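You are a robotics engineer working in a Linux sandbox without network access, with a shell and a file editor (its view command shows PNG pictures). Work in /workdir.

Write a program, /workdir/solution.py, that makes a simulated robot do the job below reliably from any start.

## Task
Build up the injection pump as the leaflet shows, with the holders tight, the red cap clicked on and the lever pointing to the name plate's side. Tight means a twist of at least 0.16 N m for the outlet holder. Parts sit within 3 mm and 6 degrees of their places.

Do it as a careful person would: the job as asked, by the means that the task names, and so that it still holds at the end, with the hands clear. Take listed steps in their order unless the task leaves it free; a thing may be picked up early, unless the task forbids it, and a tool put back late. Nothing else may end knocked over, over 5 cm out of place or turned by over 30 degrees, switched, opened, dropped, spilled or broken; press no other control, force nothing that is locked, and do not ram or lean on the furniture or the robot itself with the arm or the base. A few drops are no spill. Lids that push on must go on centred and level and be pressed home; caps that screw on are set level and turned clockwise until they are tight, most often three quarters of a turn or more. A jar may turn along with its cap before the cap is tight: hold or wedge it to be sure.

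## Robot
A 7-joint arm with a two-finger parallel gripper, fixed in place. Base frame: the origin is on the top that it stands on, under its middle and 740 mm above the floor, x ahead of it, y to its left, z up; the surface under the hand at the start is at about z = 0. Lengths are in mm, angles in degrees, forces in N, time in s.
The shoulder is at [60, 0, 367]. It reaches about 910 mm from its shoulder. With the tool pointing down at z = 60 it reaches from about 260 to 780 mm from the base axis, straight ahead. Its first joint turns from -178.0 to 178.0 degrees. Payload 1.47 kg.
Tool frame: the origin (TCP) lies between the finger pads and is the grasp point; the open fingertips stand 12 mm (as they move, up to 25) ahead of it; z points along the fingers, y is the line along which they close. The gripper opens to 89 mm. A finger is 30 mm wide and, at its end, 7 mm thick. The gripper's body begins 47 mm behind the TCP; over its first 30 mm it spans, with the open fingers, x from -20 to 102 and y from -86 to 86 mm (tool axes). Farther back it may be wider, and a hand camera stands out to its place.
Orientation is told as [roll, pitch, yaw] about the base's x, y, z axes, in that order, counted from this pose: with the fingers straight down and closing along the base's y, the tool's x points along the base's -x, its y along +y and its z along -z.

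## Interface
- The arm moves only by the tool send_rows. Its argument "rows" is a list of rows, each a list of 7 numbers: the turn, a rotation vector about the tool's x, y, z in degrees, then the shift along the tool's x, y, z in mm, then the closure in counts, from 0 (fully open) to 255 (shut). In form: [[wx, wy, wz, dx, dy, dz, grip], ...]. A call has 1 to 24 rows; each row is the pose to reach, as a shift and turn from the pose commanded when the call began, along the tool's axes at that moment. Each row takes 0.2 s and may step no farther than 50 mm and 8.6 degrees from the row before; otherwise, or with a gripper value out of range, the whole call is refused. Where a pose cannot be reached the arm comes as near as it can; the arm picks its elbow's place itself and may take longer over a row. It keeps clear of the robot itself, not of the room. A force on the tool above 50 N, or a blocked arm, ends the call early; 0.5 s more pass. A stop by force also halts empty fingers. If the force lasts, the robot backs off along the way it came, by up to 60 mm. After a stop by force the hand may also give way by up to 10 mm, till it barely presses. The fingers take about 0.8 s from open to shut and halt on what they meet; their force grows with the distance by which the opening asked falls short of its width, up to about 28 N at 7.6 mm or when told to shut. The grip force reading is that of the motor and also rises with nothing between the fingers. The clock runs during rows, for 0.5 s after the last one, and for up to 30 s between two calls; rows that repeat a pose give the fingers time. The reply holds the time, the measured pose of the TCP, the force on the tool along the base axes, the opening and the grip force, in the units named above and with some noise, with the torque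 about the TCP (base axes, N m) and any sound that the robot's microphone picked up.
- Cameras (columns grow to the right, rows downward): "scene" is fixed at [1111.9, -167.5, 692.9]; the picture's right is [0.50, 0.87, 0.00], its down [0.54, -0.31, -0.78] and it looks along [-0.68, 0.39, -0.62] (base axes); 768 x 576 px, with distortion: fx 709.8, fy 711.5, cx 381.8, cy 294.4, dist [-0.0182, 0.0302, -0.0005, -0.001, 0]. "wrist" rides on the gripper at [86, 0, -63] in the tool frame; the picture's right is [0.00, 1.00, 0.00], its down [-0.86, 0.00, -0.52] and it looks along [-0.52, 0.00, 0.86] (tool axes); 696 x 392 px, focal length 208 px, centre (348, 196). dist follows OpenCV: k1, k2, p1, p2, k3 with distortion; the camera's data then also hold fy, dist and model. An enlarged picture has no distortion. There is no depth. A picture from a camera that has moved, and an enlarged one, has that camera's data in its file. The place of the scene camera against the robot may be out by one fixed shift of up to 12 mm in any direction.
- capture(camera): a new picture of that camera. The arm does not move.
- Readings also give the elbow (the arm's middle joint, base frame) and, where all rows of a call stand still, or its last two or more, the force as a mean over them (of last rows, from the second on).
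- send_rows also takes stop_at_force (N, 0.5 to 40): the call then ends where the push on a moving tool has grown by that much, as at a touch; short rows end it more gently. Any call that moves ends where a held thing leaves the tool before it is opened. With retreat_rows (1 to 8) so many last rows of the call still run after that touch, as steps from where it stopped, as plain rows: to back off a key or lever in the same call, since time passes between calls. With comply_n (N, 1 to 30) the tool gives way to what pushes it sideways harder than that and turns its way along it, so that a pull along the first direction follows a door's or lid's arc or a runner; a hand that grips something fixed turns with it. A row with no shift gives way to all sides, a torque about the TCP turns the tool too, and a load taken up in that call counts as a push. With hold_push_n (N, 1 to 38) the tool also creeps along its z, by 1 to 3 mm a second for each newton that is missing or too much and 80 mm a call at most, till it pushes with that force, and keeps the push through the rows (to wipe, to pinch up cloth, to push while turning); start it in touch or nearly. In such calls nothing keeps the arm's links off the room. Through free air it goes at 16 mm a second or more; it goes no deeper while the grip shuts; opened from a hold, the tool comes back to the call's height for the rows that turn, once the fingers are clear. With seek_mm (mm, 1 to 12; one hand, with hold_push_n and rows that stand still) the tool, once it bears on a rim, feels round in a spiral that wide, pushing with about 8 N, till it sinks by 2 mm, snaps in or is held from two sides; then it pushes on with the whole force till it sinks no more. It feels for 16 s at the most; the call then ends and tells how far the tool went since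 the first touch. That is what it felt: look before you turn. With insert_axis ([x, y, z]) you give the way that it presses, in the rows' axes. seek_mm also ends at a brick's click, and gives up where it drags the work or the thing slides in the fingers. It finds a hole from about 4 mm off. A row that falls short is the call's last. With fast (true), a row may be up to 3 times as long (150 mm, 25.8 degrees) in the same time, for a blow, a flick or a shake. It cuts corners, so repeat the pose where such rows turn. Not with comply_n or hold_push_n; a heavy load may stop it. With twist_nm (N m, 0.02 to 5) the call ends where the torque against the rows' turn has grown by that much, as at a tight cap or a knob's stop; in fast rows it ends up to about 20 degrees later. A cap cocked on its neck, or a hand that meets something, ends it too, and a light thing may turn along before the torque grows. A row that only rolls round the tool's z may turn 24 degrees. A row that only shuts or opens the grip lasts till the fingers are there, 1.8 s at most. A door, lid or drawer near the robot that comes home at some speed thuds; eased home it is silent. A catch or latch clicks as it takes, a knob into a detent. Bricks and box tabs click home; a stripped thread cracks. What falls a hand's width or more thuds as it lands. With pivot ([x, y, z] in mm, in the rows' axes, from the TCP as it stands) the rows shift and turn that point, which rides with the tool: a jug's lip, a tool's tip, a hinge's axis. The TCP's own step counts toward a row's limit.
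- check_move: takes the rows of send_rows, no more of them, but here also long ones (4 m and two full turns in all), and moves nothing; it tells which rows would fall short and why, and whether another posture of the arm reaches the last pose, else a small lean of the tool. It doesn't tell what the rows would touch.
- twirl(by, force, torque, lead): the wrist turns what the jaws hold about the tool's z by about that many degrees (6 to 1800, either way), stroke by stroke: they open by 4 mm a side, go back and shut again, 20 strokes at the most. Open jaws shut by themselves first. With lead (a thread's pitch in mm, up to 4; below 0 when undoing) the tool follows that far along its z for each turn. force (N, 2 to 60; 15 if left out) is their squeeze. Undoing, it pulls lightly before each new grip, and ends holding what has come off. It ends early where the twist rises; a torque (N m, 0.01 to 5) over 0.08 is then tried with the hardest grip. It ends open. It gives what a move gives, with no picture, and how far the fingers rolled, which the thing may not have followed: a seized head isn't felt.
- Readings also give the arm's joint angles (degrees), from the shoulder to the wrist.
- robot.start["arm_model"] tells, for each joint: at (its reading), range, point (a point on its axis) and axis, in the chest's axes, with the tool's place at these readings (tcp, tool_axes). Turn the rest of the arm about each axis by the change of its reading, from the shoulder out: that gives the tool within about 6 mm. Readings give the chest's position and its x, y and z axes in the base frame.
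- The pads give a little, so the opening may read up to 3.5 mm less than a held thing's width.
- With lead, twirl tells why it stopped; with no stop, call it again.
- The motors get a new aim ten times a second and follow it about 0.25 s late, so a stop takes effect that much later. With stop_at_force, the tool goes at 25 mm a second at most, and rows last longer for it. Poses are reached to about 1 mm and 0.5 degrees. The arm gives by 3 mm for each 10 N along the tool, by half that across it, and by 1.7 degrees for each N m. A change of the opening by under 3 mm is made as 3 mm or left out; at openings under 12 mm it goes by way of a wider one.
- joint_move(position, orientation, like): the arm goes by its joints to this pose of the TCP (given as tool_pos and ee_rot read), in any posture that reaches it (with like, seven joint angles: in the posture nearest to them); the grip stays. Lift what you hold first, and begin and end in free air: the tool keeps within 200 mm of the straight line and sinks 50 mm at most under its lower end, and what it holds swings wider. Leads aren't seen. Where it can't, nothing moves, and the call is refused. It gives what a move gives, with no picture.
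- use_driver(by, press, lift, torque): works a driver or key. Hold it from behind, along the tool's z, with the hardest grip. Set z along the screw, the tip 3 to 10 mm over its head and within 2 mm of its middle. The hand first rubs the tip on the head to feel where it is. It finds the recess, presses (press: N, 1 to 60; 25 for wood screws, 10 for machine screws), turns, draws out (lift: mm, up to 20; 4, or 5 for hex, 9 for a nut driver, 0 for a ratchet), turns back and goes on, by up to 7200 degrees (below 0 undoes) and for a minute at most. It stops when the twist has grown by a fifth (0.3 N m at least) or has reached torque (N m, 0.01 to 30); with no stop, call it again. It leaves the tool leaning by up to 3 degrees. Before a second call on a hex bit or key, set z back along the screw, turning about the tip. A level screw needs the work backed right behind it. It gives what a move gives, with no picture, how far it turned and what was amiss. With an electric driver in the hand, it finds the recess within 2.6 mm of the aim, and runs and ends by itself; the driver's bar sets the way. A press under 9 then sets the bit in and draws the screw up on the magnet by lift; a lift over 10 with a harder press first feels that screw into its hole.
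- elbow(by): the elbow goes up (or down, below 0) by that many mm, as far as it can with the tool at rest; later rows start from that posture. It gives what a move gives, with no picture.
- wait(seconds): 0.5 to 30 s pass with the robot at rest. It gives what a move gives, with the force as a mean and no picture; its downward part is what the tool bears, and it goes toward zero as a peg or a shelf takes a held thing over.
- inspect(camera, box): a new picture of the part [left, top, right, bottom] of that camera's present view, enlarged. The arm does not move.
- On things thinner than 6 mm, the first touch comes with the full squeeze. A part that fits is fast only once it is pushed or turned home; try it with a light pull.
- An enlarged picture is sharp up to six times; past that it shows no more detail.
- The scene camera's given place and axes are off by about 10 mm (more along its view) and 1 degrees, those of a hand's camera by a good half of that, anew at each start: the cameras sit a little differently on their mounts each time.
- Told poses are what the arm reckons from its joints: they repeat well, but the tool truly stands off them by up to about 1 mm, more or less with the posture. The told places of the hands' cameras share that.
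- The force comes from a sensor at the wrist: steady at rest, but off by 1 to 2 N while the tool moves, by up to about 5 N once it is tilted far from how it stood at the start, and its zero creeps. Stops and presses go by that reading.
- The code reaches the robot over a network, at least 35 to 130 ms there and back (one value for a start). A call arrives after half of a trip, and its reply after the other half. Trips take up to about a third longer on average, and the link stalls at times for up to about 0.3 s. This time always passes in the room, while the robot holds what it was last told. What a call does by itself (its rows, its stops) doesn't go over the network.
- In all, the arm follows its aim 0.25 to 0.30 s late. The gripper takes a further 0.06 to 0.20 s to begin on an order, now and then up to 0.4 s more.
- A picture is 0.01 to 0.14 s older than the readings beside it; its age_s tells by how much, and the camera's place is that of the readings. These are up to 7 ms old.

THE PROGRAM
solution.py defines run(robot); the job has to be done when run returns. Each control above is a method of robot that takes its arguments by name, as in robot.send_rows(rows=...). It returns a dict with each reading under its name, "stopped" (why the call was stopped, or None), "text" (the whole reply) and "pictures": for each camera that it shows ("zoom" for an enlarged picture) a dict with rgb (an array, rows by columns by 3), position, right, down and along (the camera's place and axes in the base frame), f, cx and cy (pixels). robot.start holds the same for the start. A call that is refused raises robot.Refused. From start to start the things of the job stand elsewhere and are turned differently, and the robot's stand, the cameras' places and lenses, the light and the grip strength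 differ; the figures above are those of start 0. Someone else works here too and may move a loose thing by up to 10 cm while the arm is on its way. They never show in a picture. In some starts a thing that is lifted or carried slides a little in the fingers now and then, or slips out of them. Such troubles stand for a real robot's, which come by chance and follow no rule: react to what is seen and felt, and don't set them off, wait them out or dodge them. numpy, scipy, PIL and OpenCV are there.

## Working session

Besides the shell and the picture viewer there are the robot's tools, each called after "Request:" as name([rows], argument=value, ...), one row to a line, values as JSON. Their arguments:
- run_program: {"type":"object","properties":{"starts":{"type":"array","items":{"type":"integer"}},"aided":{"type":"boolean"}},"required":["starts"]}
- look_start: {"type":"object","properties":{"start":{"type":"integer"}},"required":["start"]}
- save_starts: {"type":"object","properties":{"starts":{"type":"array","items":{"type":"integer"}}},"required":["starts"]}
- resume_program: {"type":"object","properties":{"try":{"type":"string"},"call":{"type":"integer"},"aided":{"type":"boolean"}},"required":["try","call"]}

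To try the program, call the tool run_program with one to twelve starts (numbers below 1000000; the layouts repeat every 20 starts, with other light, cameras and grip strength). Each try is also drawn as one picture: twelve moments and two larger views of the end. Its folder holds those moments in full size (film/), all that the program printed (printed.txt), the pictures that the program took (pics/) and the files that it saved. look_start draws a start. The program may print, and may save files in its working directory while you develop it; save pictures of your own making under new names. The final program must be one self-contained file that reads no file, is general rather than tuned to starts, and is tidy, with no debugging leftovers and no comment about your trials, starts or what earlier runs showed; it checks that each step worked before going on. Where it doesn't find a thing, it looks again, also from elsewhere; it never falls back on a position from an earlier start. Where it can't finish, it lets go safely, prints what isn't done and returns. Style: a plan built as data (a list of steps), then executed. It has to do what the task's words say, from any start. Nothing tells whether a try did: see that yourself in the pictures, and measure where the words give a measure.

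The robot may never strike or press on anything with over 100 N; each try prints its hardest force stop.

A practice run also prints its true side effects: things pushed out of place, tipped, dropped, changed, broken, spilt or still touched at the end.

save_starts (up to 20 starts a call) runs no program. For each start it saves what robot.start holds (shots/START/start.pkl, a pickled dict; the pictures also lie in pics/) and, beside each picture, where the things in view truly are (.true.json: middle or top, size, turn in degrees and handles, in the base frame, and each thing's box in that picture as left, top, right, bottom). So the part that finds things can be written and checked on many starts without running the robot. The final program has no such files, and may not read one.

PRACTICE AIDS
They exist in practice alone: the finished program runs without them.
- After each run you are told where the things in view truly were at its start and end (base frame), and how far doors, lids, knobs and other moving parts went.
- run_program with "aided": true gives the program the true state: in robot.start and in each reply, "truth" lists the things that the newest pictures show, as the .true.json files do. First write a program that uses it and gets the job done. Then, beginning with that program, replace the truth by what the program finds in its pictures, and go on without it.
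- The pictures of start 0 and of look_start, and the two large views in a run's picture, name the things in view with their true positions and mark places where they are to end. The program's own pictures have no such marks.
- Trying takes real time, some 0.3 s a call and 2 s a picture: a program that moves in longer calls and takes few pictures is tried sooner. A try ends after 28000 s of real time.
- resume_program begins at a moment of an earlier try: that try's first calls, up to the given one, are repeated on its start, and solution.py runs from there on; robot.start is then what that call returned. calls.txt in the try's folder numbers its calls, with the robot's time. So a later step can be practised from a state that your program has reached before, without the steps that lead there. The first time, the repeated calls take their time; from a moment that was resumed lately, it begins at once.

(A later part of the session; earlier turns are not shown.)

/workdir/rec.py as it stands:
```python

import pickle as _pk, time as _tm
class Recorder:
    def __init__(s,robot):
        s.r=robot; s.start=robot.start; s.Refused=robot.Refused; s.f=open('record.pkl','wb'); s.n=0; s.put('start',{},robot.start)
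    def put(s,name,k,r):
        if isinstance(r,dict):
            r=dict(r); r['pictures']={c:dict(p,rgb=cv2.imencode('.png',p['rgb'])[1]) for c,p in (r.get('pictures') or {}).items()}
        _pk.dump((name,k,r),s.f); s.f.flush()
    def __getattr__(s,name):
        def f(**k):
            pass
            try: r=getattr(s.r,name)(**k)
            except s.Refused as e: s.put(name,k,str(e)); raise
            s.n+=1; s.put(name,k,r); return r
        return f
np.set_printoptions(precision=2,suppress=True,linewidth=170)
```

```bash
cd /workdir; ls; wc -l src/*.py; cat build.sh; cat exp.py; cat src/a_geometry.py
```

```text
base.py
body.py
build.sh
dbg.py
dev.py
exp.py
exp2.py
exp_head.py
meas.py
mock.py
mont.py
my
pics
rec.py
res.py
rev.py
runs
shots
solution.py
src
start0
t1.py
t10.py
t11.py
t12.py
t13.py
t14.py
t15.py
t16.py
t17.py
t18.py
t19.py
t2.py
t20.py
t21.py
t22.py
t23.py
t24.py
t25.py
t26.py
t27.py
t28.py
t29.py
t3.py
t30.py
t31.py
t32.py
t4.py
t5.py
t6.py
t7.py
t8.py
t9.py
  251 src/a_geometry.py
  211 src/b_vision.py
  279 src/c_arm.py
  107 src/d_models.py
   95 src/e_camera.py
   20 src/f_plan.py
  248 src/g_bench.py
  141 src/h_grips.py
  312 src/i_fitter.py
 1664 total
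cd /workdir; cat src/[a-y]_*.py dbg.py rec.py ${1:-exp.py} > solution.py; python -c "import solution"
def run(robot):
    robot=Recorder(robot);NOTE.update(f=open('log.txt','w'),robot=robot)
    b=Bench(robot);b.explore();f=Fitter(b)
    _pk.dump(dict(mount=b.camera.mount,gains=b.camera.gains,pump=b.pump.pose,block=b.block.pose,sheet=b.scenery[0].pose,loose=[(KINDS.index(p.kind),p.pose) for p in b.loose]),open('bench.pkl','wb'))
    note('loose',len(b.loose))
    f.work();print('done',len(f.done))
    b.arm.line(moved(b.arm.pose,60*UP))
"""Builds up the in-line injection pump as its leaflet shows.

Every thing is a solid model. The models' edges are matched to pictures of the
wrist camera to find, measure and check the parts, and the same models keep the
hand and the arm clear of the room. Lengths are in mm, angles in degrees, and a
pose is a 4 x 4 matrix in the robot's base frame.
"""
from dataclasses import dataclass, field, replace
from functools import lru_cache

import cv2
import numpy as np
from numpy.linalg import inv, norm
from scipy.optimize import least_squares
from scipy.spatial.transform import Rotation

UP = np.array([0.0, 0.0, 1.0])
FINGERS_DOWN = np.diag([-1.0, 1.0, -1.0, 1.0])


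class Trouble(Exception):
    """A step did not work out; it may be tried again."""


# ------------------------------------------------------------------ poses

def shift(x=0.0, y=0.0, z=0.0):
    pose = np.eye(4)
    pose[:3, 3] = x, y, z
    return pose


def turn(axes, degrees):
    pose = np.eye(4)
    pose[:3, :3] = Rotation.from_euler(axes, degrees, degrees=True).as_matrix()
    return pose


def twist(six):
    """The pose for a shift (first three numbers) and a rotation vector, or the poses for a list of them."""
    six = np.array(six, float)
    pose = np.tile(np.eye(4), six.shape[:-1] + (1, 1))
    pose[..., :3, 3] = six[..., :3]
    pose[..., :3, :3] = Rotation.from_rotvec(six[..., 3:], degrees=True).as_matrix()
    return pose


def between(start, end):
    """The shift and rotation vector from one pose to another, in the first one's axes."""
    step = inv(start) @ end
    return np.r_[step[:3, 3], Rotation.from_matrix(step[:3, :3]).as_rotvec(degrees=True)]


def moved(poses, by):
    poses = np.array(poses)
    poses[..., :3, 3] += by
    return poses


def carry(poses, points):
    """Points as they stand after one pose, or after each of many."""
    return points @ poses[..., :3, :3].swapaxes(-1, -2) + poses[..., None, :3, 3]


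def unit(vectors):
    return vectors / (norm(vectors, axis=-1, keepdims=True) + 1e-12)


def angle(a, b):
    return np.degrees(np.arccos(np.clip(np.sum(unit(a) * unit(b), -1), -1, 1)))


def grid(*axes):
    return np.stack(np.meshgrid(*axes, indexing="ij"), -1).reshape(-1, len(axes)).astype(float)


def spaced(low, high, spacing):
    return np.linspace(low, high, int(np.ceil(abs(high - low) / spacing)) + 1)


# ----------------------------------------------------------------- solids

class Box:
    """A box along the axes. Only exact pieces are used to measure a pose."""

    def __init__(self, x, y, z, exact=False):
        self.low, self.high = np.sort(np.array([x, y, z], float)).T
        self.exact = exact

    def distance(self, points):
        out = np.maximum(self.low - points, points - self.high)
        return norm(np.maximum(out, 0), axis=-1) + np.minimum(out.max(-1), 0)

    def surface(self, spacing):
        points = grid(*(spaced(a, b, spacing) for a, b in zip(self.low, self.high)))
        return points[self.distance(points) > -1e-6]

    def edges(self, eye, spacing):
        for axis in range(3):
            values = list(zip(self.low, self.high))
            ticks = spaced(*values[axis], spacing)
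            values[axis] = (ticks[1:] + ticks[:-1]) / 2
            points = grid(*values)
            yield points, np.tile(np.eye(3)[axis], (len(points), 1))


class Lathe:
    """An outline of (radius, height) pairs, turned about an upright axis."""
    CELL = 0.1

    def __init__(self, outline, at=(0, 0), exact=True):
        self.outline = np.array(outline, float)
        self.foot = np.array([*at, 0.0])
        self.exact = exact
        radius, bottom, top = self.outline[:, 0].max(), self.outline[:, 1].min(), self.outline[:, 1].max()
        self.low = self.foot + (-radius, -radius, bottom)
        self.high = self.foot + (radius, radius, top)
        self.corner = np.array([0, bottom - 1])
        self.last_cell = np.round(np.array([radius + 1, top - bottom + 2]) / self.CELL)
        inside = np.zeros(self.last_cell[::-1].astype(int) + 1, np.uint8)
        cv2.fillPoly(inside, [np.round((self.outline - self.corner) / self.CELL).astype(np.int32)], 1)
        self.field = self.CELL * (cv2.distanceTransform(1 - inside, cv2.DIST_L2, 5)
                                  - cv2.distanceTransform(inside, cv2.DIST_L2, 5) + inside)

    def distance(self, points):
        x, y, z = np.moveaxis(points - self.foot, -1, 0)
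        wanted = (np.stack([np.hypot(x, y), z], -1) - self.corner) / self.CELL
        cell = np.clip(wanted, 0, self.last_cell)
        index = (cell + 0.5).astype(int)
        value, beyond = self.field[index[..., 1], index[..., 0]], norm(wanted - cell, axis=-1) * self.CELL
        return np.where(beyond > 0, np.hypot(np.maximum(value - 1, 0), beyond + 1), value)

    def ring(self, radius, height, spacing):
        turns = spaced(0, 2 * np.pi, min(spacing / max(radius, 0.1), 0.6))[1:] + 0.03
        out = np.c_[np.cos(turns), np.sin(turns), 0 * turns]
        return self.foot + radius * out + height * UP, np.cross(UP, out)

    def surface(self, spacing):
        return np.vstack([self.ring(*(a + share * (b - a)), spacing)[0]
                          for a, b in zip(self.outline, self.outline[1:])
                          for share in spaced(0, 1, spacing / norm(b - a))[1:]])

    def edges(self, eye, spacing):
        x, y, _ = eye - self.foot
        for radius, height in self.outline:
            if radius:
                yield self.ring(radius, height, spacing)
        for (radius, bottom), (other, top) in zip(self.outline, self.outline[1:]):
            if radius == other and top - bottom > 2.5 and np.hypot(x, y) > radius:
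                heights = spaced(bottom + 0.5, top - 0.5, spacing)
                for side in (-1, 1):
                    limb = np.arctan2(y, x) + side * np.arccos(radius / np.hypot(x, y))
                    yield (self.foot + grid([radius * np.cos(limb)], [radius * np.sin(limb)], heights),
                           np.tile(UP, (len(heights), 1)))


def cylinder(radius, bottom, top, at=(0, 0), exact=False):
    return Lathe([(0, bottom), (radius, bottom), (radius, top), (0, top)], at, exact)


class Placed:
    """A piece set at a pose within a larger shape."""

    def __init__(self, piece, pose):
        self.piece, self.pose, self.exact = piece, pose, piece.exact
        corners = carry(pose, grid(*zip(piece.low, piece.high)))
        self.low, self.high = corners.min(0), corners.max(0)

    def distance(self, points):
        return self.piece.distance(carry(inv(self.pose), points))

    def surface(self, spacing):
        return carry(self.pose, self.piece.surface(spacing))

    def edges(self, eye, spacing):
        for points, along in self.piece.edges(carry(inv(self.pose), eye[None])[0], spacing):
            yield carry(self.pose, points), along @ self.pose[:3, :3].T


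class Shape:
    """A union of boxes and lathed pieces."""
    FAR = 30.0

    def __init__(self, *pieces):
        self.pieces = pieces
        self.low = np.min([piece.low for piece in pieces], 0)
        self.high = np.max([piece.high for piece in pieces], 0)
        self.middle = (self.low + self.high) / 2
        self.radius = norm(self.high - self.low) / 2
        self.corners = grid(*zip(self.low, self.high))

    def distance(self, points, far=FAR):
        """Signed distances of a list of points, capped at far."""
        result = np.full(len(points), far)
        for piece in self.pieces:
            near = within(points, piece.low - far, piece.high + far)
            result[near] = np.minimum(result[near], piece.distance(points[near]))
        return result

    @lru_cache(maxsize=None)
    def surface(self, spacing=5.0):
        return np.vstack([piece.surface(spacing) for piece in self.pieces])

    def edges(self, eye, spacing, exact):
        """The edge points that show from the eye, and the edges' directions there."""
        found = [edge for piece in self.pieces if piece.exact or not exact for edge in piece.edges(eye, spacing)]
        points, along = (np.vstack(column) for column in zip(*found))
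        shown = ~hidden(points, eye, [Thing(self, np.eye(4))], min(2 * self.radius, 120))
        return points[shown], along[shown]


def within(points, low, high):
    """The numbers of the points that lie in a box."""
    index = np.flatnonzero((points[:, 2] < high[2]) & (points[:, 2] > low[2]))
    for axis in (0, 1):
        values = points[index, axis]
        index = index[(values > low[axis]) & (values < high[axis])]
    return index


@dataclass(eq=False)
class Thing:
    shape: Shape
    pose: np.ndarray
    kind: object = None

    @property
    def middle(self):
        return carry(self.pose, self.shape.middle[None])[0]


def distance(things, points, far=Shape.FAR):
    """For points in an array of any form, the distance to the nearest thing."""
    flat = points.reshape(-1, 3)
    result = np.full(len(flat), far)
    for thing in things:
        corners = carry(thing.pose, thing.shape.corners)
        near = within(flat, corners.min(0) - far, corners.max(0) + far)
        if len(near):
            local = carry(inv(thing.pose), flat[near])
            result[near] = np.minimum(result[near], thing.shape.distance(local, far))
    return result.reshape(points.shape[:-1])


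def hidden(points, eye, things, reach):
    """Which points have one of the things on their way to the eye."""
    steps = np.r_[0.4, 0.9, 1.6, 2.6, np.arange(4, max(reach, 5), 3.0)]
    rays = points[:, None] + steps[:, None] * unit(eye - points)[:, None]
    return (distance(things, rays, far=0.5) < -0.15).any(1)
```

```bash
cd /workdir; cat src/b_vision.py src/c_arm.py
```

```text
# ----------------------------------------------------------------- vision

class View:
    """A picture and the pose of its camera (x right, y down, z along)."""

    def __init__(self, picture, pose, gains=1.0):
        self.pose, self.eye, self.focal = pose, pose[:3, 3], picture["f"]
        self.centre = np.array([picture["cx"], picture["cy"]]) - 0.5
        self.image = cv2.GaussianBlur((picture["rgb"] * gains).astype(np.float32), (0, 0), 0.8)
        self.size = np.array(self.image.shape[1::-1])

    def project(self, points):
        local = (points - self.eye) @ self.pose[:3, :3]
        return self.focal * local[..., :2] / np.maximum(local[..., 2:], 1) + self.centre

    def scale(self, point):
        """Pixels to the mm at a point."""
        return self.focal / max((point - self.eye) @ self.pose[:3, 2], 1)

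    def shows(self, points, border=3):
        pixels = self.project(points)
        return ((pixels > border) & (pixels < self.size - border)).all(-1)

    def onto(self, pixels, point, normal=UP):
        """Where the rays of pixels meet a plane."""
        rays = np.insert((pixels - self.centre) / self.focal, 2, 1, -1) @ self.pose[:3, :3].T
        return self.eye + rays * ((point - self.eye) @ normal / (rays @ normal))[..., None]

    def colours(self, points, image=None):
        """What the picture, or another image of its size, holds at a table of points."""
        image = self.image if image is None else image
        return cv2.remap(image, self.project(points).astype(np.float32), None, cv2.INTER_LINEAR)

    def sees(self, points, covers):
        """Which of the points lie in the picture with nothing in front of them."""
        shown = self.shows(points)
        if shown.any():
            depth = min(norm(points[shown] - self.eye, axis=1).min() - 40, 200)
            shown[shown] = ~hidden(points[shown], self.eye, covers, depth)
        return shown

    def silhouettes(self, things):
        mask = np.zeros(self.image.shape[:2], np.float32)
        for thing in things:
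            for piece in thing.shape.pieces:
                points = carry(thing.pose, piece.surface(max(4, norm(piece.high - piece.low) / 12)))
                points = points[(points - self.eye) @ self.pose[:3, 2] > 25]
                if len(points):
                    cv2.fillConvexPoly(mask, cv2.convexHull(np.round(self.project(points)).astype(np.int32)), 1)
        return mask

    def patch(self, point, cell, half, tint):
        """Maps of the edges and of a tint round a point, in cells of so many mm; and their zoom."""
        zoom = 1 / (cell * self.scale(point))
        warp, size = np.c_[zoom * np.eye(2), half - zoom * self.project(point)], (2 * half + 1,) * 2
        image = cv2.warpAffine(cv2.GaussianBlur(self.image, (0, 0), 0.6 / zoom), warp, size,
                               borderMode=cv2.BORDER_REPLICATE)
        maps = np.dstack([edge_directions(image), likeness(image, tint) if tint else np.zeros(size)])
        inside = cv2.warpAffine(np.ones(self.image.shape[:2], np.float32), warp, size)
        return (maps * inside[..., None]).astype(np.float32), zoom

    def outline(self, shape, pose, spacing, exact):
        """A shape's visible edge points in its own axes, their pixels, and the edges' normals there."""
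        points, along = shape.edges(carry(inv(pose), self.eye[None])[0], spacing, exact)
        pixels = self.project(carry(pose, points))
        tangents = unit(self.project(carry(pose, points + 0.05 * along)) - pixels)
        cells = np.round(pixels / (spacing * self.scale(pose[:3, 3])))
        kept = slice(None) if exact else np.unique(cells, axis=0, return_index=True)[1]
        return points[kept], pixels[kept], tangents[kept, ::-1] * (1, -1)

    def edges_across(self, pixels, normals, reach):
        """How far along each normal the nearest clear edge lies, and whether there is one."""
        steps = np.arange(-int(reach) - 2, int(reach) + 3)
        profile = 0
        for aside in (-1.5, 0, 1.5):
            at = pixels[:, None] + steps[:, None] * normals[:, None] + aside * (normals[:, None, ::-1] * (1, -1))
            profile = profile + cv2.remap(self.image, at.astype(np.float32), None, cv2.INTER_LINEAR,
                                          borderMode=cv2.BORDER_REPLICATE) / 3
        slope = norm(profile[:, 2:] - profile[:, :-2], axis=2) / 2
        before, here, after = slope[:, :-2], slope[:, 1:-1], slope[:, 2:]
        peaks = np.where((here >= before) & (here >= after), here * np.exp(-(steps[2:-2] / reach) ** 2), 0)
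        best = np.arange(len(pixels)), peaks.argmax(1)
        between_pixels = 0.5 * (before - after) / np.minimum(before - 2 * here + after, -1e-6)
        return steps[2:-2][best[1]] + between_pixels[best], peaks[best] > 1.5


def edge_directions(patch):
    """For each pixel, the doubled angle of the edge there as a vector that grows to 1 with its contrast."""
    dx, dy = (cv2.Sobel(patch, cv2.CV_32F, *order, scale=1 / 8) for order in ((1, 0), (0, 1)))
    xx, yy, xy = (dx * dx).sum(2), (dy * dy).sum(2), (dx * dy).sum(2)
    grain = np.percentile((xx + yy)[::3, ::3], 30)
    return np.dstack([xx - yy, 2 * xy]) / (xx + yy + 6 + 6 * min(grain, 3))[..., None]


def doubled(normals):
    return np.c_[normals[:, 0] ** 2 - normals[:, 1] ** 2, 2 * normals.prod(1), np.zeros(len(normals))]


def likeness(image, tint):
    """How near each pixel comes to a tint, from 0 to 1."""
    logs = np.log(image + 4)
    return np.exp(-(norm(logs[..., ::2] - logs[..., 1:2] - tint, axis=-1) / (0.14 + 0.42 * norm(tint))) ** 2)


def search(view, shape, poses, reach, cell, tint=None, normal=UP):
    """Slides the shape in each of the poses along a plane; gives the best score and the pose with it.

    The score tells how well the edges agree and, with a tint, how much of the shape has that colour.
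    """
    middle = Thing(shape, poses[0]).middle
    inner, slack = int(1.3 * shape.radius / cell) + 3, int(reach / cell) + 1
    maps, zoom = view.patch(middle, cell, inner + slack, tint)
    anchor, best = view.project(middle), (-1, poses[0])
    for pose in poses:
        _, pixels, normals = view.outline(shape, pose, 2 * cell, exact=False)
        body = view.project(carry(pose, shape.surface())) if tint else anchor[None]
        template = np.zeros((2 * inner + 1, 2 * inner + 1, 3), np.float32)
        for at, weights in ((pixels, doubled(normals)), (body, np.tile([0, 0, 0.5], (len(body), 1)))):
            column, row = np.clip(np.round(zoom * (at - anchor)).astype(int) + inner, 0, 2 * inner).T
            np.add.at(template, (row, column), weights / len(at))
        _, score, _, place = cv2.minMaxLoc(cv2.matchTemplate(maps, template, cv2.TM_CCORR))
        if score > best[0]:
            spot = Thing(shape, pose).middle
            found = view.onto(view.project(spot) + (np.array(place) - slack) / zoom, spot, normal)
            best = score, moved(pose, found - spot)
    return best


@dataclass
class Evidence:
    """What a picture says about a part that is thought to be there."""
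    shown: float = 0.0    # the share of its edges that can be seen
    length: float = 0.0   # their length
    edges: float = 0.0    # how well the picture's edges follow them, up to 1
    colour: float = 0.0   # how much of it has its colour, up to 1


def evidence(view, part, covers, cell=0.7):
    points, pixels, normals = view.outline(part.shape, part.pose, 1.5, exact=False)
    body = carry(part.pose, part.shape.surface(4.0))
    shown, body = view.sees(carry(part.pose, points), covers), body[view.sees(body, covers)]
    if shown.sum() < 10 or not len(body):
        return Evidence()
    half = int(1.4 * part.shape.radius / cell)
    maps, zoom = view.patch(part.middle, cell, half, part.kind.tint)
    on_edges, on_body = (cv2.remap(maps, (zoom * (at[None] - view.project(part.middle)) + half).astype(np.float32),
                                   None, cv2.INTER_LINEAR)[0] for at in (pixels[shown], view.project(body)))
    return Evidence(shown.mean(), 1.5 * shown.sum(), (on_edges * doubled(normals[shown])).sum(1).mean(),
                    on_body[:, 2].mean())


def likeliest(view, shape, poses, covers, cell=0.6):
    """Of many poses close to the first, the one whose edges the picture follows best."""
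    points, _, normals = view.outline(shape, poses[0], 1.5, exact=True)
    shown = view.sees(carry(poses[0], points), covers)
    if shown.sum() < 10:
        return poses[0]
    middle, half = Thing(shape, poses[0]).middle, int((1.4 * shape.radius + 20) / cell)
    maps, zoom = view.patch(middle, cell, half, None)
    at = zoom * (view.project(carry(poses, points[shown])) - view.project(middle)) + half
    scores = (cv2.remap(maps, at.astype(np.float32), None, cv2.INTER_LINEAR) * doubled(normals[shown])).sum(-1)
    return poses[scores.mean(1).argmax()]


def steps_to(limit, step):
    """Values from 0 out to the limit on either side."""
    return np.array(sorted(np.arange(-(limit // step), limit // step + 1) * step, key=abs))


def best_of(fits):
    return max(fits, key=lambda fit: fit[0])


def about_middle(shape, pose, changes, axes=np.eye(4)):
    """The pose after each of the changes, which act along the given axes at the shape's middle."""
    frame = moved(axes, Thing(shape, pose).middle - axes[:3, 3])
    return frame @ np.array(changes) @ inv(frame) @ pose


def refine(views, shape, pose, leeway, covers=(), axes=np.eye(4), reaches=(1.5, 0.9, 0.5, 0.3)):
    """Fits a pose to the pictures' edges; gives the share of the shape's edges that were found, and the pose.

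    Leeway tells how far the pose may be off: three shifts and three turns along the given axes.
    """
    prior = np.diag(np.array(leeway, float) ** -2)
    change, fitted, share = np.zeros(6), pose, 0.0
    for reach in reaches:
        nudged = about_middle(shape, pose, [twist(change + 0.01 * nudge) for nudge in np.eye(6)], axes)
        rows = []
        for view in views:
            scale = view.scale(Thing(shape, pose).middle)
            points, pixels, normals = view.outline(shape, fitted, max(1.2, 3 / scale), exact=True)
            shown = view.sees(carry(fitted, points), covers)
            if shown.any():
                points, pixels, normals = points[shown], pixels[shown], normals[shown]
                offsets, found = view.edges_across(pixels, normals, max(1.5, reach * scale))
                slopes = ((view.project(carry(nudged, points)) - pixels) * normals).sum(-1).T / 0.01
                rows.append(np.c_[np.c_[slopes, offsets] / max(0.4, reach * scale / 3), found])
        if sum(map(len, rows)) < 20:
            return 0.0, pose
        rows = np.vstack(rows)
        slopes, offsets, found, step = rows[:, :6], rows[:, 6], rows[:, 7], np.zeros(6)
        for _ in range(8):
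            weighted = slopes.T * found / (1 + (offsets - slopes @ step) ** 2) * min(1, 40 / len(rows))
            step = np.linalg.solve(weighted @ slopes + prior, weighted @ offsets - prior @ change)
        change = change + step
        fitted = about_middle(shape, pose, [twist(change)], axes)[0]
        share = float(np.mean(found * (abs(offsets - slopes @ step) < 2)))
    return share, fitted


# ---------------------------------------------------------- hand and arm

FULL_OPENING = 88.9
PAD_HALF_WIDTH, PAD_LENGTH = 15.0, 38.0
STAND = Thing(Shape(Box((-150, 141), (-136, 225), (68, 103)), cylinder(112, 0, 70),
                    cylinder(66, 100, 430, (60, 0)), cylinder(32, 100, 500, (-115, 180))), np.eye(4))


def fingertip(opening):
    """How far the fingertips stand ahead of the TCP; they swing on a linkage."""
    return np.sqrt(55 ** 2 - (opening / 2 - 9) ** 2) - 29.7


@lru_cache(maxsize=None)
def fingers(opening):
    """The two fingers in the tool's axes, their ends first."""
    half, tip = opening / 2, fingertip(opening)
    finger = [(15, half, half + 7, tip - 41, tip), (11, half + 7, half + 14, tip - 44, tip - 8.5),
              (12, half + 4, half + 19, tip - 70, tip - 40), (12, half + 19, half + 31, tip - 70, tip - 47),
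              (12, half + 31, half + 42, tip - 70, tip - 56), (12, 20, 54 + 0.42 * opening, -80, tip - 62)]
    return Shape(*(Box((-x, x), (side * inner, side * outer), (back, front))
                   for x, inner, outer, back, front in finger for side in (-1, 1)))


@lru_cache(maxsize=None)
def hand(opening):
    """The fingers with the gripper's body and its camera."""
    return Shape(*fingers(opening).pieces,
                 Box((-22, 22), (-52, 52), (-77, -47)), Box((-38, 38), (-52, 52), (-150, -77)),
                 Box((-60, -30), (-19, 19), (-130, -88)), Box((72, 108), (-18, 18), (-100, -58)),
                 Box((30, 85), (-10, 10), (-145, -90)), Box((-40, 40), (-56, 56), (-180, -150)))


@lru_cache(maxsize=None)
def hand_points(opening):
    """Points on the hand, and the room that each needs; only the fingers' ends may come close."""
    pieces = hand(opening).pieces
    ends = np.vstack([piece.surface(5.5) for piece in pieces[:4]])
    rest = np.vstack([piece.surface(13) for piece in pieces[4:]])
    return np.vstack([ends, rest]), np.r_[np.zeros(len(ends)), np.full(len(rest), 2.5)]


def told_pose(reading):
    return shift(*reading["tool_pos"]) @ turn("xyz", reading["ee_rot"]) @ FINGERS_DOWN


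class Kinematics:
    """The arm's joints, for many postures at once."""
    MARGINS = np.array([12, 12, 60, 10, 15, 28, 16])

    def __init__(self, start):
        model = start["arm_model"]
        chest = shift(*start["chest position"])
        chest[:3, :3] = np.transpose(start["chest axes"])
        self.home = np.array(model["at"], float)
        self.low, self.high = np.transpose(model["range"]) + np.array([self.MARGINS, -self.MARGINS])
        self.points = carry(chest, np.array(model["point"], float))
        self.axes = unit(np.array(model["axis"]) @ chest[:3, :3].T)
        self.tool = told_pose(start)

    def forward(self, postures):
        """The tool's poses, and each joint's point and axis."""
        pose = np.tile(np.eye(4), (len(postures), 1, 1))
        points, axes = [], []
        for point, axis, change in zip(self.points, self.axes, np.radians(postures - self.home).T):
            points.append(pose[:, :3] @ np.r_[point, 1])
            axes.append(pose[:, :3, :3] @ axis)
            cross = np.zeros((4, 4))
            cross[:3] = np.c_[np.cross(np.eye(3), axis), np.cross(point, axis)]
            change = change[:, None, None]
            pose = pose @ (np.eye(4) + np.sin(change) * cross + (1 - np.cos(change)) * (cross @ cross))
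        return pose @ self.tool, np.stack(points, 1), np.stack(axes, 1)

    def solve(self, poses, postures, rounds=30):
        """From given postures to ones that reach the poses, elbow up; also tells which are usable."""
        postures = np.array(postures, float)
        for round_ in range(rounds):
            tool, points, axes = self.forward(postures)
            spin = Rotation.from_matrix(poses[:, :3, :3] @ tool[:, :3, :3].swapaxes(1, 2)).as_rotvec()
            error = np.c_[(poses[:, :3, 3] - tool[:, :3, 3]) / 300, spin]
            jacobian = np.concatenate([np.cross(axes, tool[:, None, :3, 3] - points) / 300, axes], 2)
            wish = np.zeros_like(postures)
            if round_ < rounds - 5:
                wish[:, 2] = -0.15 * postures[:, 2]
                wish = np.radians(wish + 1.5 * (np.clip(postures, self.low + 14, self.high - 14) - postures))
            rest = error - np.einsum("nj,njk->nk", wish, jacobian)
            damped = jacobian.swapaxes(1, 2) @ jacobian + 2e-3 * np.eye(6)
            step = np.degrees(wish + (jacobian @ np.linalg.solve(damped, rest[..., None]))[..., 0])
            postures += step / np.maximum(1, abs(step).max(1, keepdims=True) / 25)
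        allowed = ((postures >= self.low) & (postures <= self.high)).all(1)
        return postures, allowed & (norm(error, axis=1) < 1e-3)

    def seeds(self, poses):
        """For each pose, postures to start solving from: the arm toward it, the wrist wound every way."""
        wrist = poses[:, :3] @ (0, 0, -240, 1) - self.points[0]
        wrists = grid([-80, 0, 80], [-120, 0, 120])
        seeds = np.tile([0.0, 15, 0, 110, 0, 55, 0], (len(poses), len(wrists), 1))
        seeds[..., 0] = np.degrees(np.arctan2(wrist[:, 1], wrist[:, 0]))[:, None]
        seeds[..., [4, 6]] = wrists
        return seeds

    def balls(self, postures):
        """The tool's poses, and centres of balls that fill the forearm and the wrist."""
        tool, points, axes = self.forward(postures)
        forearm = [points[:, 5] - back * axes[:, 4] for back in range(0, 350, 40)]
        motor = [points[:, 5] + side * axes[:, 5] for side in (-40, 40)]
        flange = [points[:, 6] - back * axes[:, 6] for back in (30, 65, 100)]
        return tool, np.stack(forearm + motor + flange, 1)


class Arm:
    """The robot's controls, with moves planned round the things in the room."""
    LINK_RADIUS = 55.0
    WIDE_GAP, NARROW_GAP = 14.0, 4.0

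    def __init__(self, robot, obstacles):
        self.robot, self.obstacles = robot, obstacles
        self.reading = robot.start
        self.kinematics = Kinematics(robot.start)
        self.opening = FULL_OPENING
        self.held = None
        self.at_rest = True

    @property
    def pose(self):
        return told_pose(self.reading)

    @property
    def posture(self):
        return np.array(self.reading["joint angles"], float)

    @property
    def width(self):
        return round(self.reading["grip_width"])

    def call(self, control, **arguments):
        self.reading = getattr(self.robot, control)(**arguments)
        self.at_rest = control == "wait"
        return self.reading

    def rest(self):
        if not self.at_rest:
            self.call("wait", seconds=0.5)

    def send(self, steps, **options):
        closure = float(np.clip(255 * (1 - self.opening / FULL_OPENING), 0, 255))
        return self.call("send_rows", rows=[[*map(float, np.roll(step, 3)), closure] for step in steps], **options)

    def grip(self, opening):
        self.opening = opening
        return self.send([np.zeros(6)] * 2)["grip_width"]

    def line(self, target, stride=20.0, **options):
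        """Moves straight to a pose; tells whether a force or a limit cut the move short."""
        way = between(self.pose, target)
        count = int(np.clip(np.ceil(max(norm(way[:3]) / stride, norm(way[3:]) / 5)), 1, 23))
        steps = [way * min(1, (number + 1) / count) for number in range(count + 1)]
        return bool(self.send(steps, **options)["stopped"])

    def trim(self, target):
        """Takes out what is left of the way to a pose, unless the tool touches something."""
        free = np.array(self.reading["contact_force"])
        for _ in range(3):
            way = between(self.pose, target)
            if norm(way[:3]) < 0.55 and norm(way[3:]) < 0.4 or norm(self.reading["contact_force"] - free) > 2.5:
                break
            self.line(target)

    def room(self, tools, opening, obstacles):
        """For each pose of the tool, the gap between the hand and the obstacles."""
        points, needs = hand_points(opening)
        return np.concatenate([(distance(obstacles, carry(tools[first:first + 100], points)) - needs).min(1)
                               for first in range(0, len(tools), 100)])

    def link_room(self, postures):
        """For each posture, the gap between the arm's links and the room."""
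        balls = self.kinematics.balls(postures)[1]
        gaps = distance(self.obstacles(), balls, self.LINK_RADIUS + Shape.FAR)
        return np.minimum(gaps, balls[..., 2]).min(1) - self.LINK_RADIUS

    def body_room(self, postures):
        """For each posture, the gap that the arm, the hand and its load keep from the room."""
        tools = self.kinematics.forward(postures)[0]
        points, needs = hand_points(self.width)
        if self.held:
            load = carry(self.held.pose, self.held.shape.surface())
            points, needs = np.vstack([points, load]), np.r_[needs, np.zeros(len(load))]
        points = carry(tools, points)
        gaps = np.minimum(distance(self.obstacles(), points), points[..., 2]) - needs
        return np.minimum(gaps.min(1), self.link_room(postures))

    def postures_for(self, poses, then=()):
        """For each pose the best posture and its cost, infinite where there is none.

        From that posture the arm can go on through the poses listed in then.
        """
        seeds = self.kinematics.seeds(poses)
        count = seeds.shape[1]
        postures, usable = self.kinematics.solve(np.repeat(poses, count, 0), seeds.reshape(-1, 7))
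        onward = postures.copy()
        for later in (poses, *then):
            live = np.flatnonzero(usable)
            if len(live):
                reached, good = self.kinematics.solve(later[live // count], onward[live], 12)
                usable[live] = good & (abs(reached - onward[live]).max(1) < 45) & (self.link_room(reached) > 10)
                onward[live] = reached
        cost = norm((postures - self.posture) * [2, 2, 2, 2, 1, 1, 0.5], axis=1) + abs(postures[:, 2])
        cost = np.where(usable, cost, np.inf).reshape(-1, count)
        return postures.reshape(-1, count, 7)[np.arange(len(poses)), cost.argmin(1)], cost.min(1)

    def raised(self, posture, rise):
        """A posture with the tool higher, and nearer to the base where it would be out of reach."""
        tool = self.kinematics.forward(posture[None])[0][0]
        inward = unit((self.kinematics.points[0] - tool[:3, 3]) * (1, 1, 0))
        poses = np.array([moved(tool, rise * (UP + share * inward)) for share in (0, 0.3, 0.8, -0.5)])
        postures, usable = self.kinematics.solve(poses, np.tile(posture, (len(poses), 1)), 15)
        return postures[usable][0] if usable.any() else posture

    def leg_room(self, start, end, ends):
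        """The smallest gap on a leg; a route may leave and reach a tight spot without being faulted for it."""
        postures = np.linspace(start, end, int(norm((end - start) * [12, 12, 8, 9, 5, 5, 3]) / 14) + 2)
        from_ends = norm(postures[:, None] - ends, axis=-1)
        allowance = np.maximum(self.WIDE_GAP + 1.5 - self.body_room(ends) - 2 * from_ends, 0).max(1)
        return (self.body_room(postures) + allowance).min()

    def routes(self, goal):
        """Lists of postures that lead to the goal, the more direct ones first."""
        start = self.posture
        yield [goal]
        for rise in (50, 110, 190, 290):
            above_start, above_goal = self.raised(start, rise), self.raised(goal, rise)
            yield [self.raised((start + goal) / 2, rise), goal]
            yield [above_start, goal]
            yield [above_goal, goal]
            yield [above_start, above_goal, goal]
            yield [above_start, self.raised((above_start + above_goal) / 2, rise), above_goal, goal]

    def swing(self, start, end, target=None):
        """Goes by the joints; in halves where the tool would stray far from a straight line or the arm refuses."""
        tools = self.kinematics.forward(np.linspace(start, end, 9))[0]
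        places, target = tools[:, :3, 3], tools[-1] if target is None else target
        strays = norm(places - np.linspace(places[0], places[-1], 9), axis=1).max() > 110
        if not (strays or places[:, 2].min() < places[[0, -1], 2].min() - 30 or abs(end - start).max() > 160):
            angles = Rotation.from_matrix((target @ FINGERS_DOWN)[:3, :3]).as_euler("xyz", degrees=True)
            try:
                self.call("joint_move", position=target[:3, 3].tolist(), orientation=angles.tolist(), like=end.tolist())
            except self.robot.Refused:
                note("refused", start.round(), end.round())  #DBG
                if abs(end - start).max() > 12:
                    return self.swing_in_halves(start, end, target)
                self.line(target)
            if self.reading["stopped"]:
                raise Trouble(f"the arm was stopped on its way: {self.reading['stopped']}")
        else:
            self.swing_in_halves(start, end, target)

    def swing_in_halves(self, start, end, target):
        self.swing(start, (start + end) / 2)
        self.swing((start + end) / 2, end, target)

    def travel(self, target, posture):
        """Takes the tool through free air to a pose, in the given posture; tells whether there was a way."""
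        ends = np.array([self.posture, posture])
        best, best_gap = None, self.NARROW_GAP
        for route in self.routes(posture):
            legs = list(zip([ends[0]] + route, route))
            gap = min(self.leg_room(*leg, ends) for leg in legs)
            if gap > best_gap + 1:
                best, best_gap = legs, gap
            if gap >= self.WIDE_GAP:
                break
        if best is None:
            return False
        for start, end in best[:-1]:
            self.swing(start, end)
        self.swing(*best[-1], target)
        return norm(between(self.pose, target)) < 5
```

```bash
cd /workdir; cat src/d_models.py src/e_camera.py src/f_plan.py
```

```text
# ------------------------------------------------- the pump and its bench
# Pump axes: the origin is on the bench under the middle port, x points to the
# governor's end, and the name plate is on the side of -y.

PORTS = [(-58, 0), (0, 0), (58, 0)]
NECK, SHAFT, DIPSTICK_HOLE = (128, 20), (128, -22), (-112, 0)
PUMP = Shape(
    Box((-130, 154), (-57, 57), (0, 6)), Box((-84, 92), (-35, 35), (6, 55)), Box((-87, 87), (-23, 23), (55, 94)),
    Box((-76, 76), (-28, -23), (60, 88)), Box((92, 150), (-41, 41), (6, 66)), Box((-132, -90), (-24, 24), (6, 66)),
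    Box((-146, -132), (-24, 24), (10, 58)),
    *(cylinder(5.5, 6, 11, (x, y)) for x in (-120.5, 143.5) for y in (-47, 47)),
    *(Lathe([(0, 94), (13.5, 94), (13.5, 104.8), (12.3, 106), (9.25, 106), (8.25, 105), (0, 105)], port)
      for port in PORTS),
    Lathe([(0, 66), (14.5, 66), (14.5, 70.6), (10, 70.6), (10, 79.8), (8.8, 81), (6.4, 81), (0, 76)], NECK),
    cylinder(9, 66, 71, SHAFT, exact=True), Box((124, 132), (-26, -18), (71, 85.7), exact=True),
    Lathe([(0, 65), (4.87, 66), (0, 66)], DIPSTICK_HOLE))
PUMP_MARKS = Shape(*(piece for piece in PUMP.pieces if piece.exact))
BENCH_TOP = Box((-240, 440), (-425, 330), (-30, 0))
NEIGHBOUR = Shape(Box((-460, -243), (-80, 30), (0, 8)), Box((-440, -252), (-72, 22), (0, 105)),
                  *(Box((-660, -220), (108 + 0.6 * z, 420), (z, z + 30)) for z in range(0, 270, 30)),
                  Box((-900, 900), (420, 900), (0, 900)))
SHEET = Shape(Box((-210, 210), (0, 297), (-1, 0), exact=True))
SHEET_AND_PROP = Shape(Box((-213, 213), (-14, 300), (-60, 3)), Box((-213, 213), (60, 200), (-170, -60)))
SHEET_LEAN = shift(z=11) @ turn("x", 59)


def ring_mark(radius, height, at):
    return Lathe([(0, height - 0.5), (radius, height), (0, height)], at)


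BLOCK = Shape(Box((-75, 75), (-95, 95), (0, 46), exact=True), ring_mark(4, 46, (0, -75)),
              *(ring_mark(9, 46, (x, 75)) for x in (-50, 0, 50)))
WOOD = (0.25, -0.33)


# --------------------------------------------------------------- the parts
# Every part has its origin at its lower end and z upward, as it sits in the pump.

@dataclass(eq=False)
class Band:
    """A place to grip: the pads close along the frame's y and touch along its z, over the span."""
    width: float
    span: tuple
    frame: np.ndarray = field(default_factory=shift)
    spins: range = range(1)
    tilts: range = range(-180, 180, 15)


@dataclass(eq=False)
class Kind:
    name: str
    shape: Shape
    tint: tuple          # log(red / green) and log(blue / green), less those of the bench
    rests: list          # tilt and origin's height of each way in which it lies or stands
    bands: list
    drop: float          # from this high above its seat it is guided home
    entry: float         # this high above its seat it first meets the pump
    round: bool = True
    heavy: bool = False

    @property
    def turns(self):
        """The turns about its own axis that leave it looking the same."""
        return np.array([turn("z", spin) for spin in range(0, 360 if self.round else 1, 15)])


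def end_to_end(length, lean):
    """The grip on both ends of a part that lies with its top this many degrees below the level."""
    return Band(length + 0.4, (-2, 2), shift(z=length / 2) @ turn("x", 90 + lean), range(0, 360, 180), range(-60, 61, 10))


ELEMENT = Kind(
    "pumping element",
    Shape(Lathe([(0, 0), (4, 0), (4, 11), (8, 11), (8, 37.5), (11.5, 37.5), (11.5, 51.4), (10.9, 52), (5.75, 52),
                 (4.75, 51), (4.75, 41), (0, 41)])),
    (0, 0), [(0, 0), (180, 52), (82, 5.8)], [Band(23, (37.5, 51.4)), Band(16, (11, 37.5))], drop=15, entry=38)
VALVE = Kind(
    "delivery valve",
    Shape(Lathe([(0, 0), (4.4, 0), (4.4, 9), (11.5, 9), (11.5, 20.4), (10.9, 21), (4.7, 21), (4.7, 30.5), (3.2, 32),
                 (0, 32)])),
    (0, 0), [(90, 11.5), (50, 3.4), (131, 23.5)], [Band(23, (9, 20.4))], drop=4, entry=9)
SPRING = Kind(
    "delivery spring", Shape(Lathe([(5.3, 0), (7.8, 0), (7.8, 21), (5.3, 21), (5.3, 0)])),
    (-0.35, 0.4), [(0, 0), (90, 7.8)], [Band(15.6, (0, 21))], drop=4, entry=11)
HOLDER = Kind(
    "outlet holder",
    Shape(Lathe([(0, 30), (13.85, 30), (13.85, 1), (14.85, 0), (16.8, 0), (16.8, 39), (14.8, 41), (0, 41)]),
          cylinder(15.3, 41, 68), Lathe([(0, 68), (6.9, 68), (6.9, 77), (5.5, 80), (0, 80)])),
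    (0.1, -0.42), [(96.6, 21), (90, 16.8), (0, 0)], [Band(33.6, (0, 39))], drop=0, entry=54, heavy=True)
CAP = Kind(
    "red cap", Shape(Lathe([(0, 15), (10, 15), (10, 0), (14.5, 0), (14.5, 17), (12.5, 19), (0, 19)])),
    (0.7, 0), [(0, 0), (180, 19), (90, 14.5)], [Band(29, (0, 17))], drop=2, entry=11)
LEVER = Kind(
    "lever",
    Shape(cylinder(11, 0, 14, exact=True), Box((-4.3, 4.3), (-4.3, 4.3), (13.9, 14), exact=True),
          Box((9, 46), (-5.6, 5.6), (0, 6)), Lathe([(0, 9), (5, 9), (5, 13), (3, 16), (0, 16)], (40, 0))),
    (0, 0), [(0, 0), (180, 15)],
    [Band(22, (0, 14), spins=range(0, 360, 30), tilts=range(-45, 46, 15)),
     Band(11.5, (-14, 14), shift(28, 0, 3) @ turn("y", 90), range(0, 360, 180))], drop=6, entry=16, round=False)
DIPSTICK = Kind(
    "dipstick",
    Shape(Lathe([(0, 0), (1.8, 0), (3, 1.2), (0, 1.2)]), cylinder(3, 1.2, 38),
          Lathe([(0, 38), (8, 38), (8, 41), (6.5, 41), (6.5, 62), (4.5, 64), (0, 64)])),
    (0.2, -0.9), [(93.7, 10.2), (0, 8), (180, 64)],
    [Band(13, (43, 62)), Band(6, (2, 36)), end_to_end(64, 3.7)], drop=18, entry=38)
KINDS = [ELEMENT, VALVE, SPRING, HOLDER, CAP, LEVER, DIPSTICK]
STATIONS = [(kind, shift(x, y, z)) for kind, y, z in ((VALVE, 25, 37), (SPRING, -25, 46)) for x in (-50, 0, 50)]
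# ------------------------------------------------------- the wrist camera

def camera_pose(picture):
    pose = shift(*picture["position"])
    pose[:3, :3] = np.transpose([picture["right"], picture["down"], picture["along"]])
    return pose


class Camera:
    """Takes the wrist camera to where it sees a place well, and takes enlarged pictures."""
    AIM = 14.0  # from the tool's axis to the middle of the view that the fingers leave free

    def __init__(self, arm):
        self.arm = arm
        self.whole = View(arm.reading["pictures"]["wrist"], camera_pose(arm.reading["pictures"]["wrist"]))
        self.mount = self.told_mount = inv(arm.pose) @ self.whole.pose
        self.gains = np.ones(3)

    def picture(self, point, radius):
        """An enlarged picture of what lies within a radius of the point."""
        self.arm.rest()
        whole, pose = self.whole, self.arm.pose @ self.mount
        ball = point + radius * unit(grid(*[(-1, 0, 1)] * 3))
        pixels = np.clip(whole.project(carry(whole.pose @ inv(pose), ball)), 0, whole.size)
        half = np.clip((np.ptp(pixels, axis=0) / whole.size).max(), 1 / 6, 1) * whole.size / 2
        centre = np.clip((pixels.min(0) + pixels.max(0)) / 2, half, whole.size - half)
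        box = np.r_[centre - half, centre + half].tolist()
        return View(self.arm.robot.inspect(camera="wrist", box=box)["pictures"]["zoom"], pose, self.gains)

    def balance(self, points):
        """Takes out the colour cast, given a table of points that are mostly on something grey."""
        view = self.picture(points.mean((0, 1)), 120)
        grey = np.median(view.colours(points)[view.shows(points)], 0) / self.gains
        self.gains = grey.mean() / grey

    def viewpoints(self, point, away, slant):
        """Poses of the tool from which the camera sees the point at this slant and distance."""
        back = shift(z=away) @ turn("y", self.AIM) @ FINGERS_DOWN @ shift(*-self.mount[:3, 3])
        return np.array([shift(*point) @ turn("ZYZ", (bearing, slant, spin)) @ back
                         for bearing in (range(0, 360, 45) if slant else [0]) for spin in range(0, 360, 45)])

    def face(self, point, away, covers=(), unlike=(), slants=(0, 17, 34, 48), side=np.zeros(3)):
        """Goes where nothing covers the point, to one side of it, with the tool turned far from its poses in unlike."""
        for slant in slants:
            tools = self.viewpoints(point, away, slant)
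            tools = tools[self.arm.room(tools, self.arm.width, self.arm.obstacles()) > 20]
            around = point + 12 * grid((-1, 1), (-1, 1), [0])
            tools = tools[[not hidden(around, eye, covers, 0.8 * away).any() for eye in (tools @ self.mount)[:, :3, 3]]]
            if not len(tools):
                continue
            postures, costs = self.arm.postures_for(tools)
            costs -= [6 * min((norm(between(other, tool)[3:]) for other in unlike), default=0) for tool in tools]
            costs -= 3 * ((tools @ self.mount)[:, :3, 3] - point) @ side
            for best in np.argsort(costs)[:3]:
                if np.isfinite(costs[best]) and self.arm.travel(tools[best], postures[best]):
                    return
        raise Trouble("no place to look from")

    def calibrate(self, tools, seen):
        """Finds the true mount from poses of the tool and the pump's poses before the camera there.

        Gives the pump's pose and how well the sights agree on it.
        """
        marks = np.array([(*DIPSTICK_HOLE, 66), (*PORTS[0], 106), (*PORTS[2], 106), (*NECK, 81), (*SHAFT, 85)], float)
        first = tools[0] @ self.mount @ seen[0]
        level = shift(*first[:2, 3]) @ turn("z", np.degrees(np.arctan2(first[1, 0], first[0, 0])))
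        leeway = np.r_[10, 10, 15, 1, 1, 1, 50, 50, 0.7, 0.1, 0.1, 10]

        def misfit(change):
            errors = carry(np.array(tools) @ self.told_mount @ twist(change[:6]) @ seen - level @ twist(change[6:]), marks)
            return np.r_[errors.ravel(), change / leeway]

        fit = least_squares(misfit, np.zeros(12), loss="soft_l1")
        self.mount = self.told_mount @ twist(fit.x[:6])
        return level @ twist(fit.x[6:]), np.sqrt(np.mean(fit.fun[:-12] ** 2))


def green_spots(scene):
    """Places where the scene camera sees green standing out, the likeliest first."""
    ticks = np.arange(-800, 801, 4.0)
    places = grid(ticks, ticks, [55]).reshape(len(ticks), -1, 3)
    plan = scene.colours(places)
    red, green, blue = np.moveaxis(np.log((plan + 8) / (cv2.medianBlur(plan.astype(np.uint8), 75) + 8.0)), -1, 0)
    off_axis = norm(places - scene.onto(scene.centre, places[0, 0]), axis=-1)
    weight = np.clip((np.minimum(green - red, green - blue) - 0.04) / 0.1, 0, 1) * (green < 0) * scene.shows(places)
    weight *= np.exp(-(off_axis / 600) ** 2) * (abs(norm(places, axis=-1) - 500) < 300)
    for _ in range(3):
        spot = places[np.unravel_index(cv2.GaussianBlur(weight, (0, 0), 15).argmax(), weight.shape)]
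        for _ in range(3):
            near = norm(places - spot, axis=-1) < 170
            spot = np.average(places[near], 0, weight[near] + 1e-9)
        weight[near] = 0
        yield spot




# ------------------------------------------------------------------ the job

@dataclass(eq=False)
class Step:
    """One part to fit. Its seat is in the pump's axes; finish tells what is done to it there."""
    name: str
    kind: Kind
    seat: np.ndarray
    finish: str = "nothing"


PLAN = [Step(f"{kind.name} {number}", kind, shift(*port, height), finish)
        for kind, height, finish in ((ELEMENT, 68.7, "nothing"), (VALVE, 111.7, "nothing"), (SPRING, 132.7, "nothing"),
                                     (HOLDER, 100, "tighten"))
        for number, port in enumerate(PORTS, 1)]
PLAN += [Step("lever", LEVER, shift(*SHAFT, 71) @ turn("z", -90)),
         Step("red cap", CAP, shift(*NECK, 70.6), "press"),
         Step("dipstick", DIPSTICK, shift(*DIPSTICK_HOLE, 28))]
```

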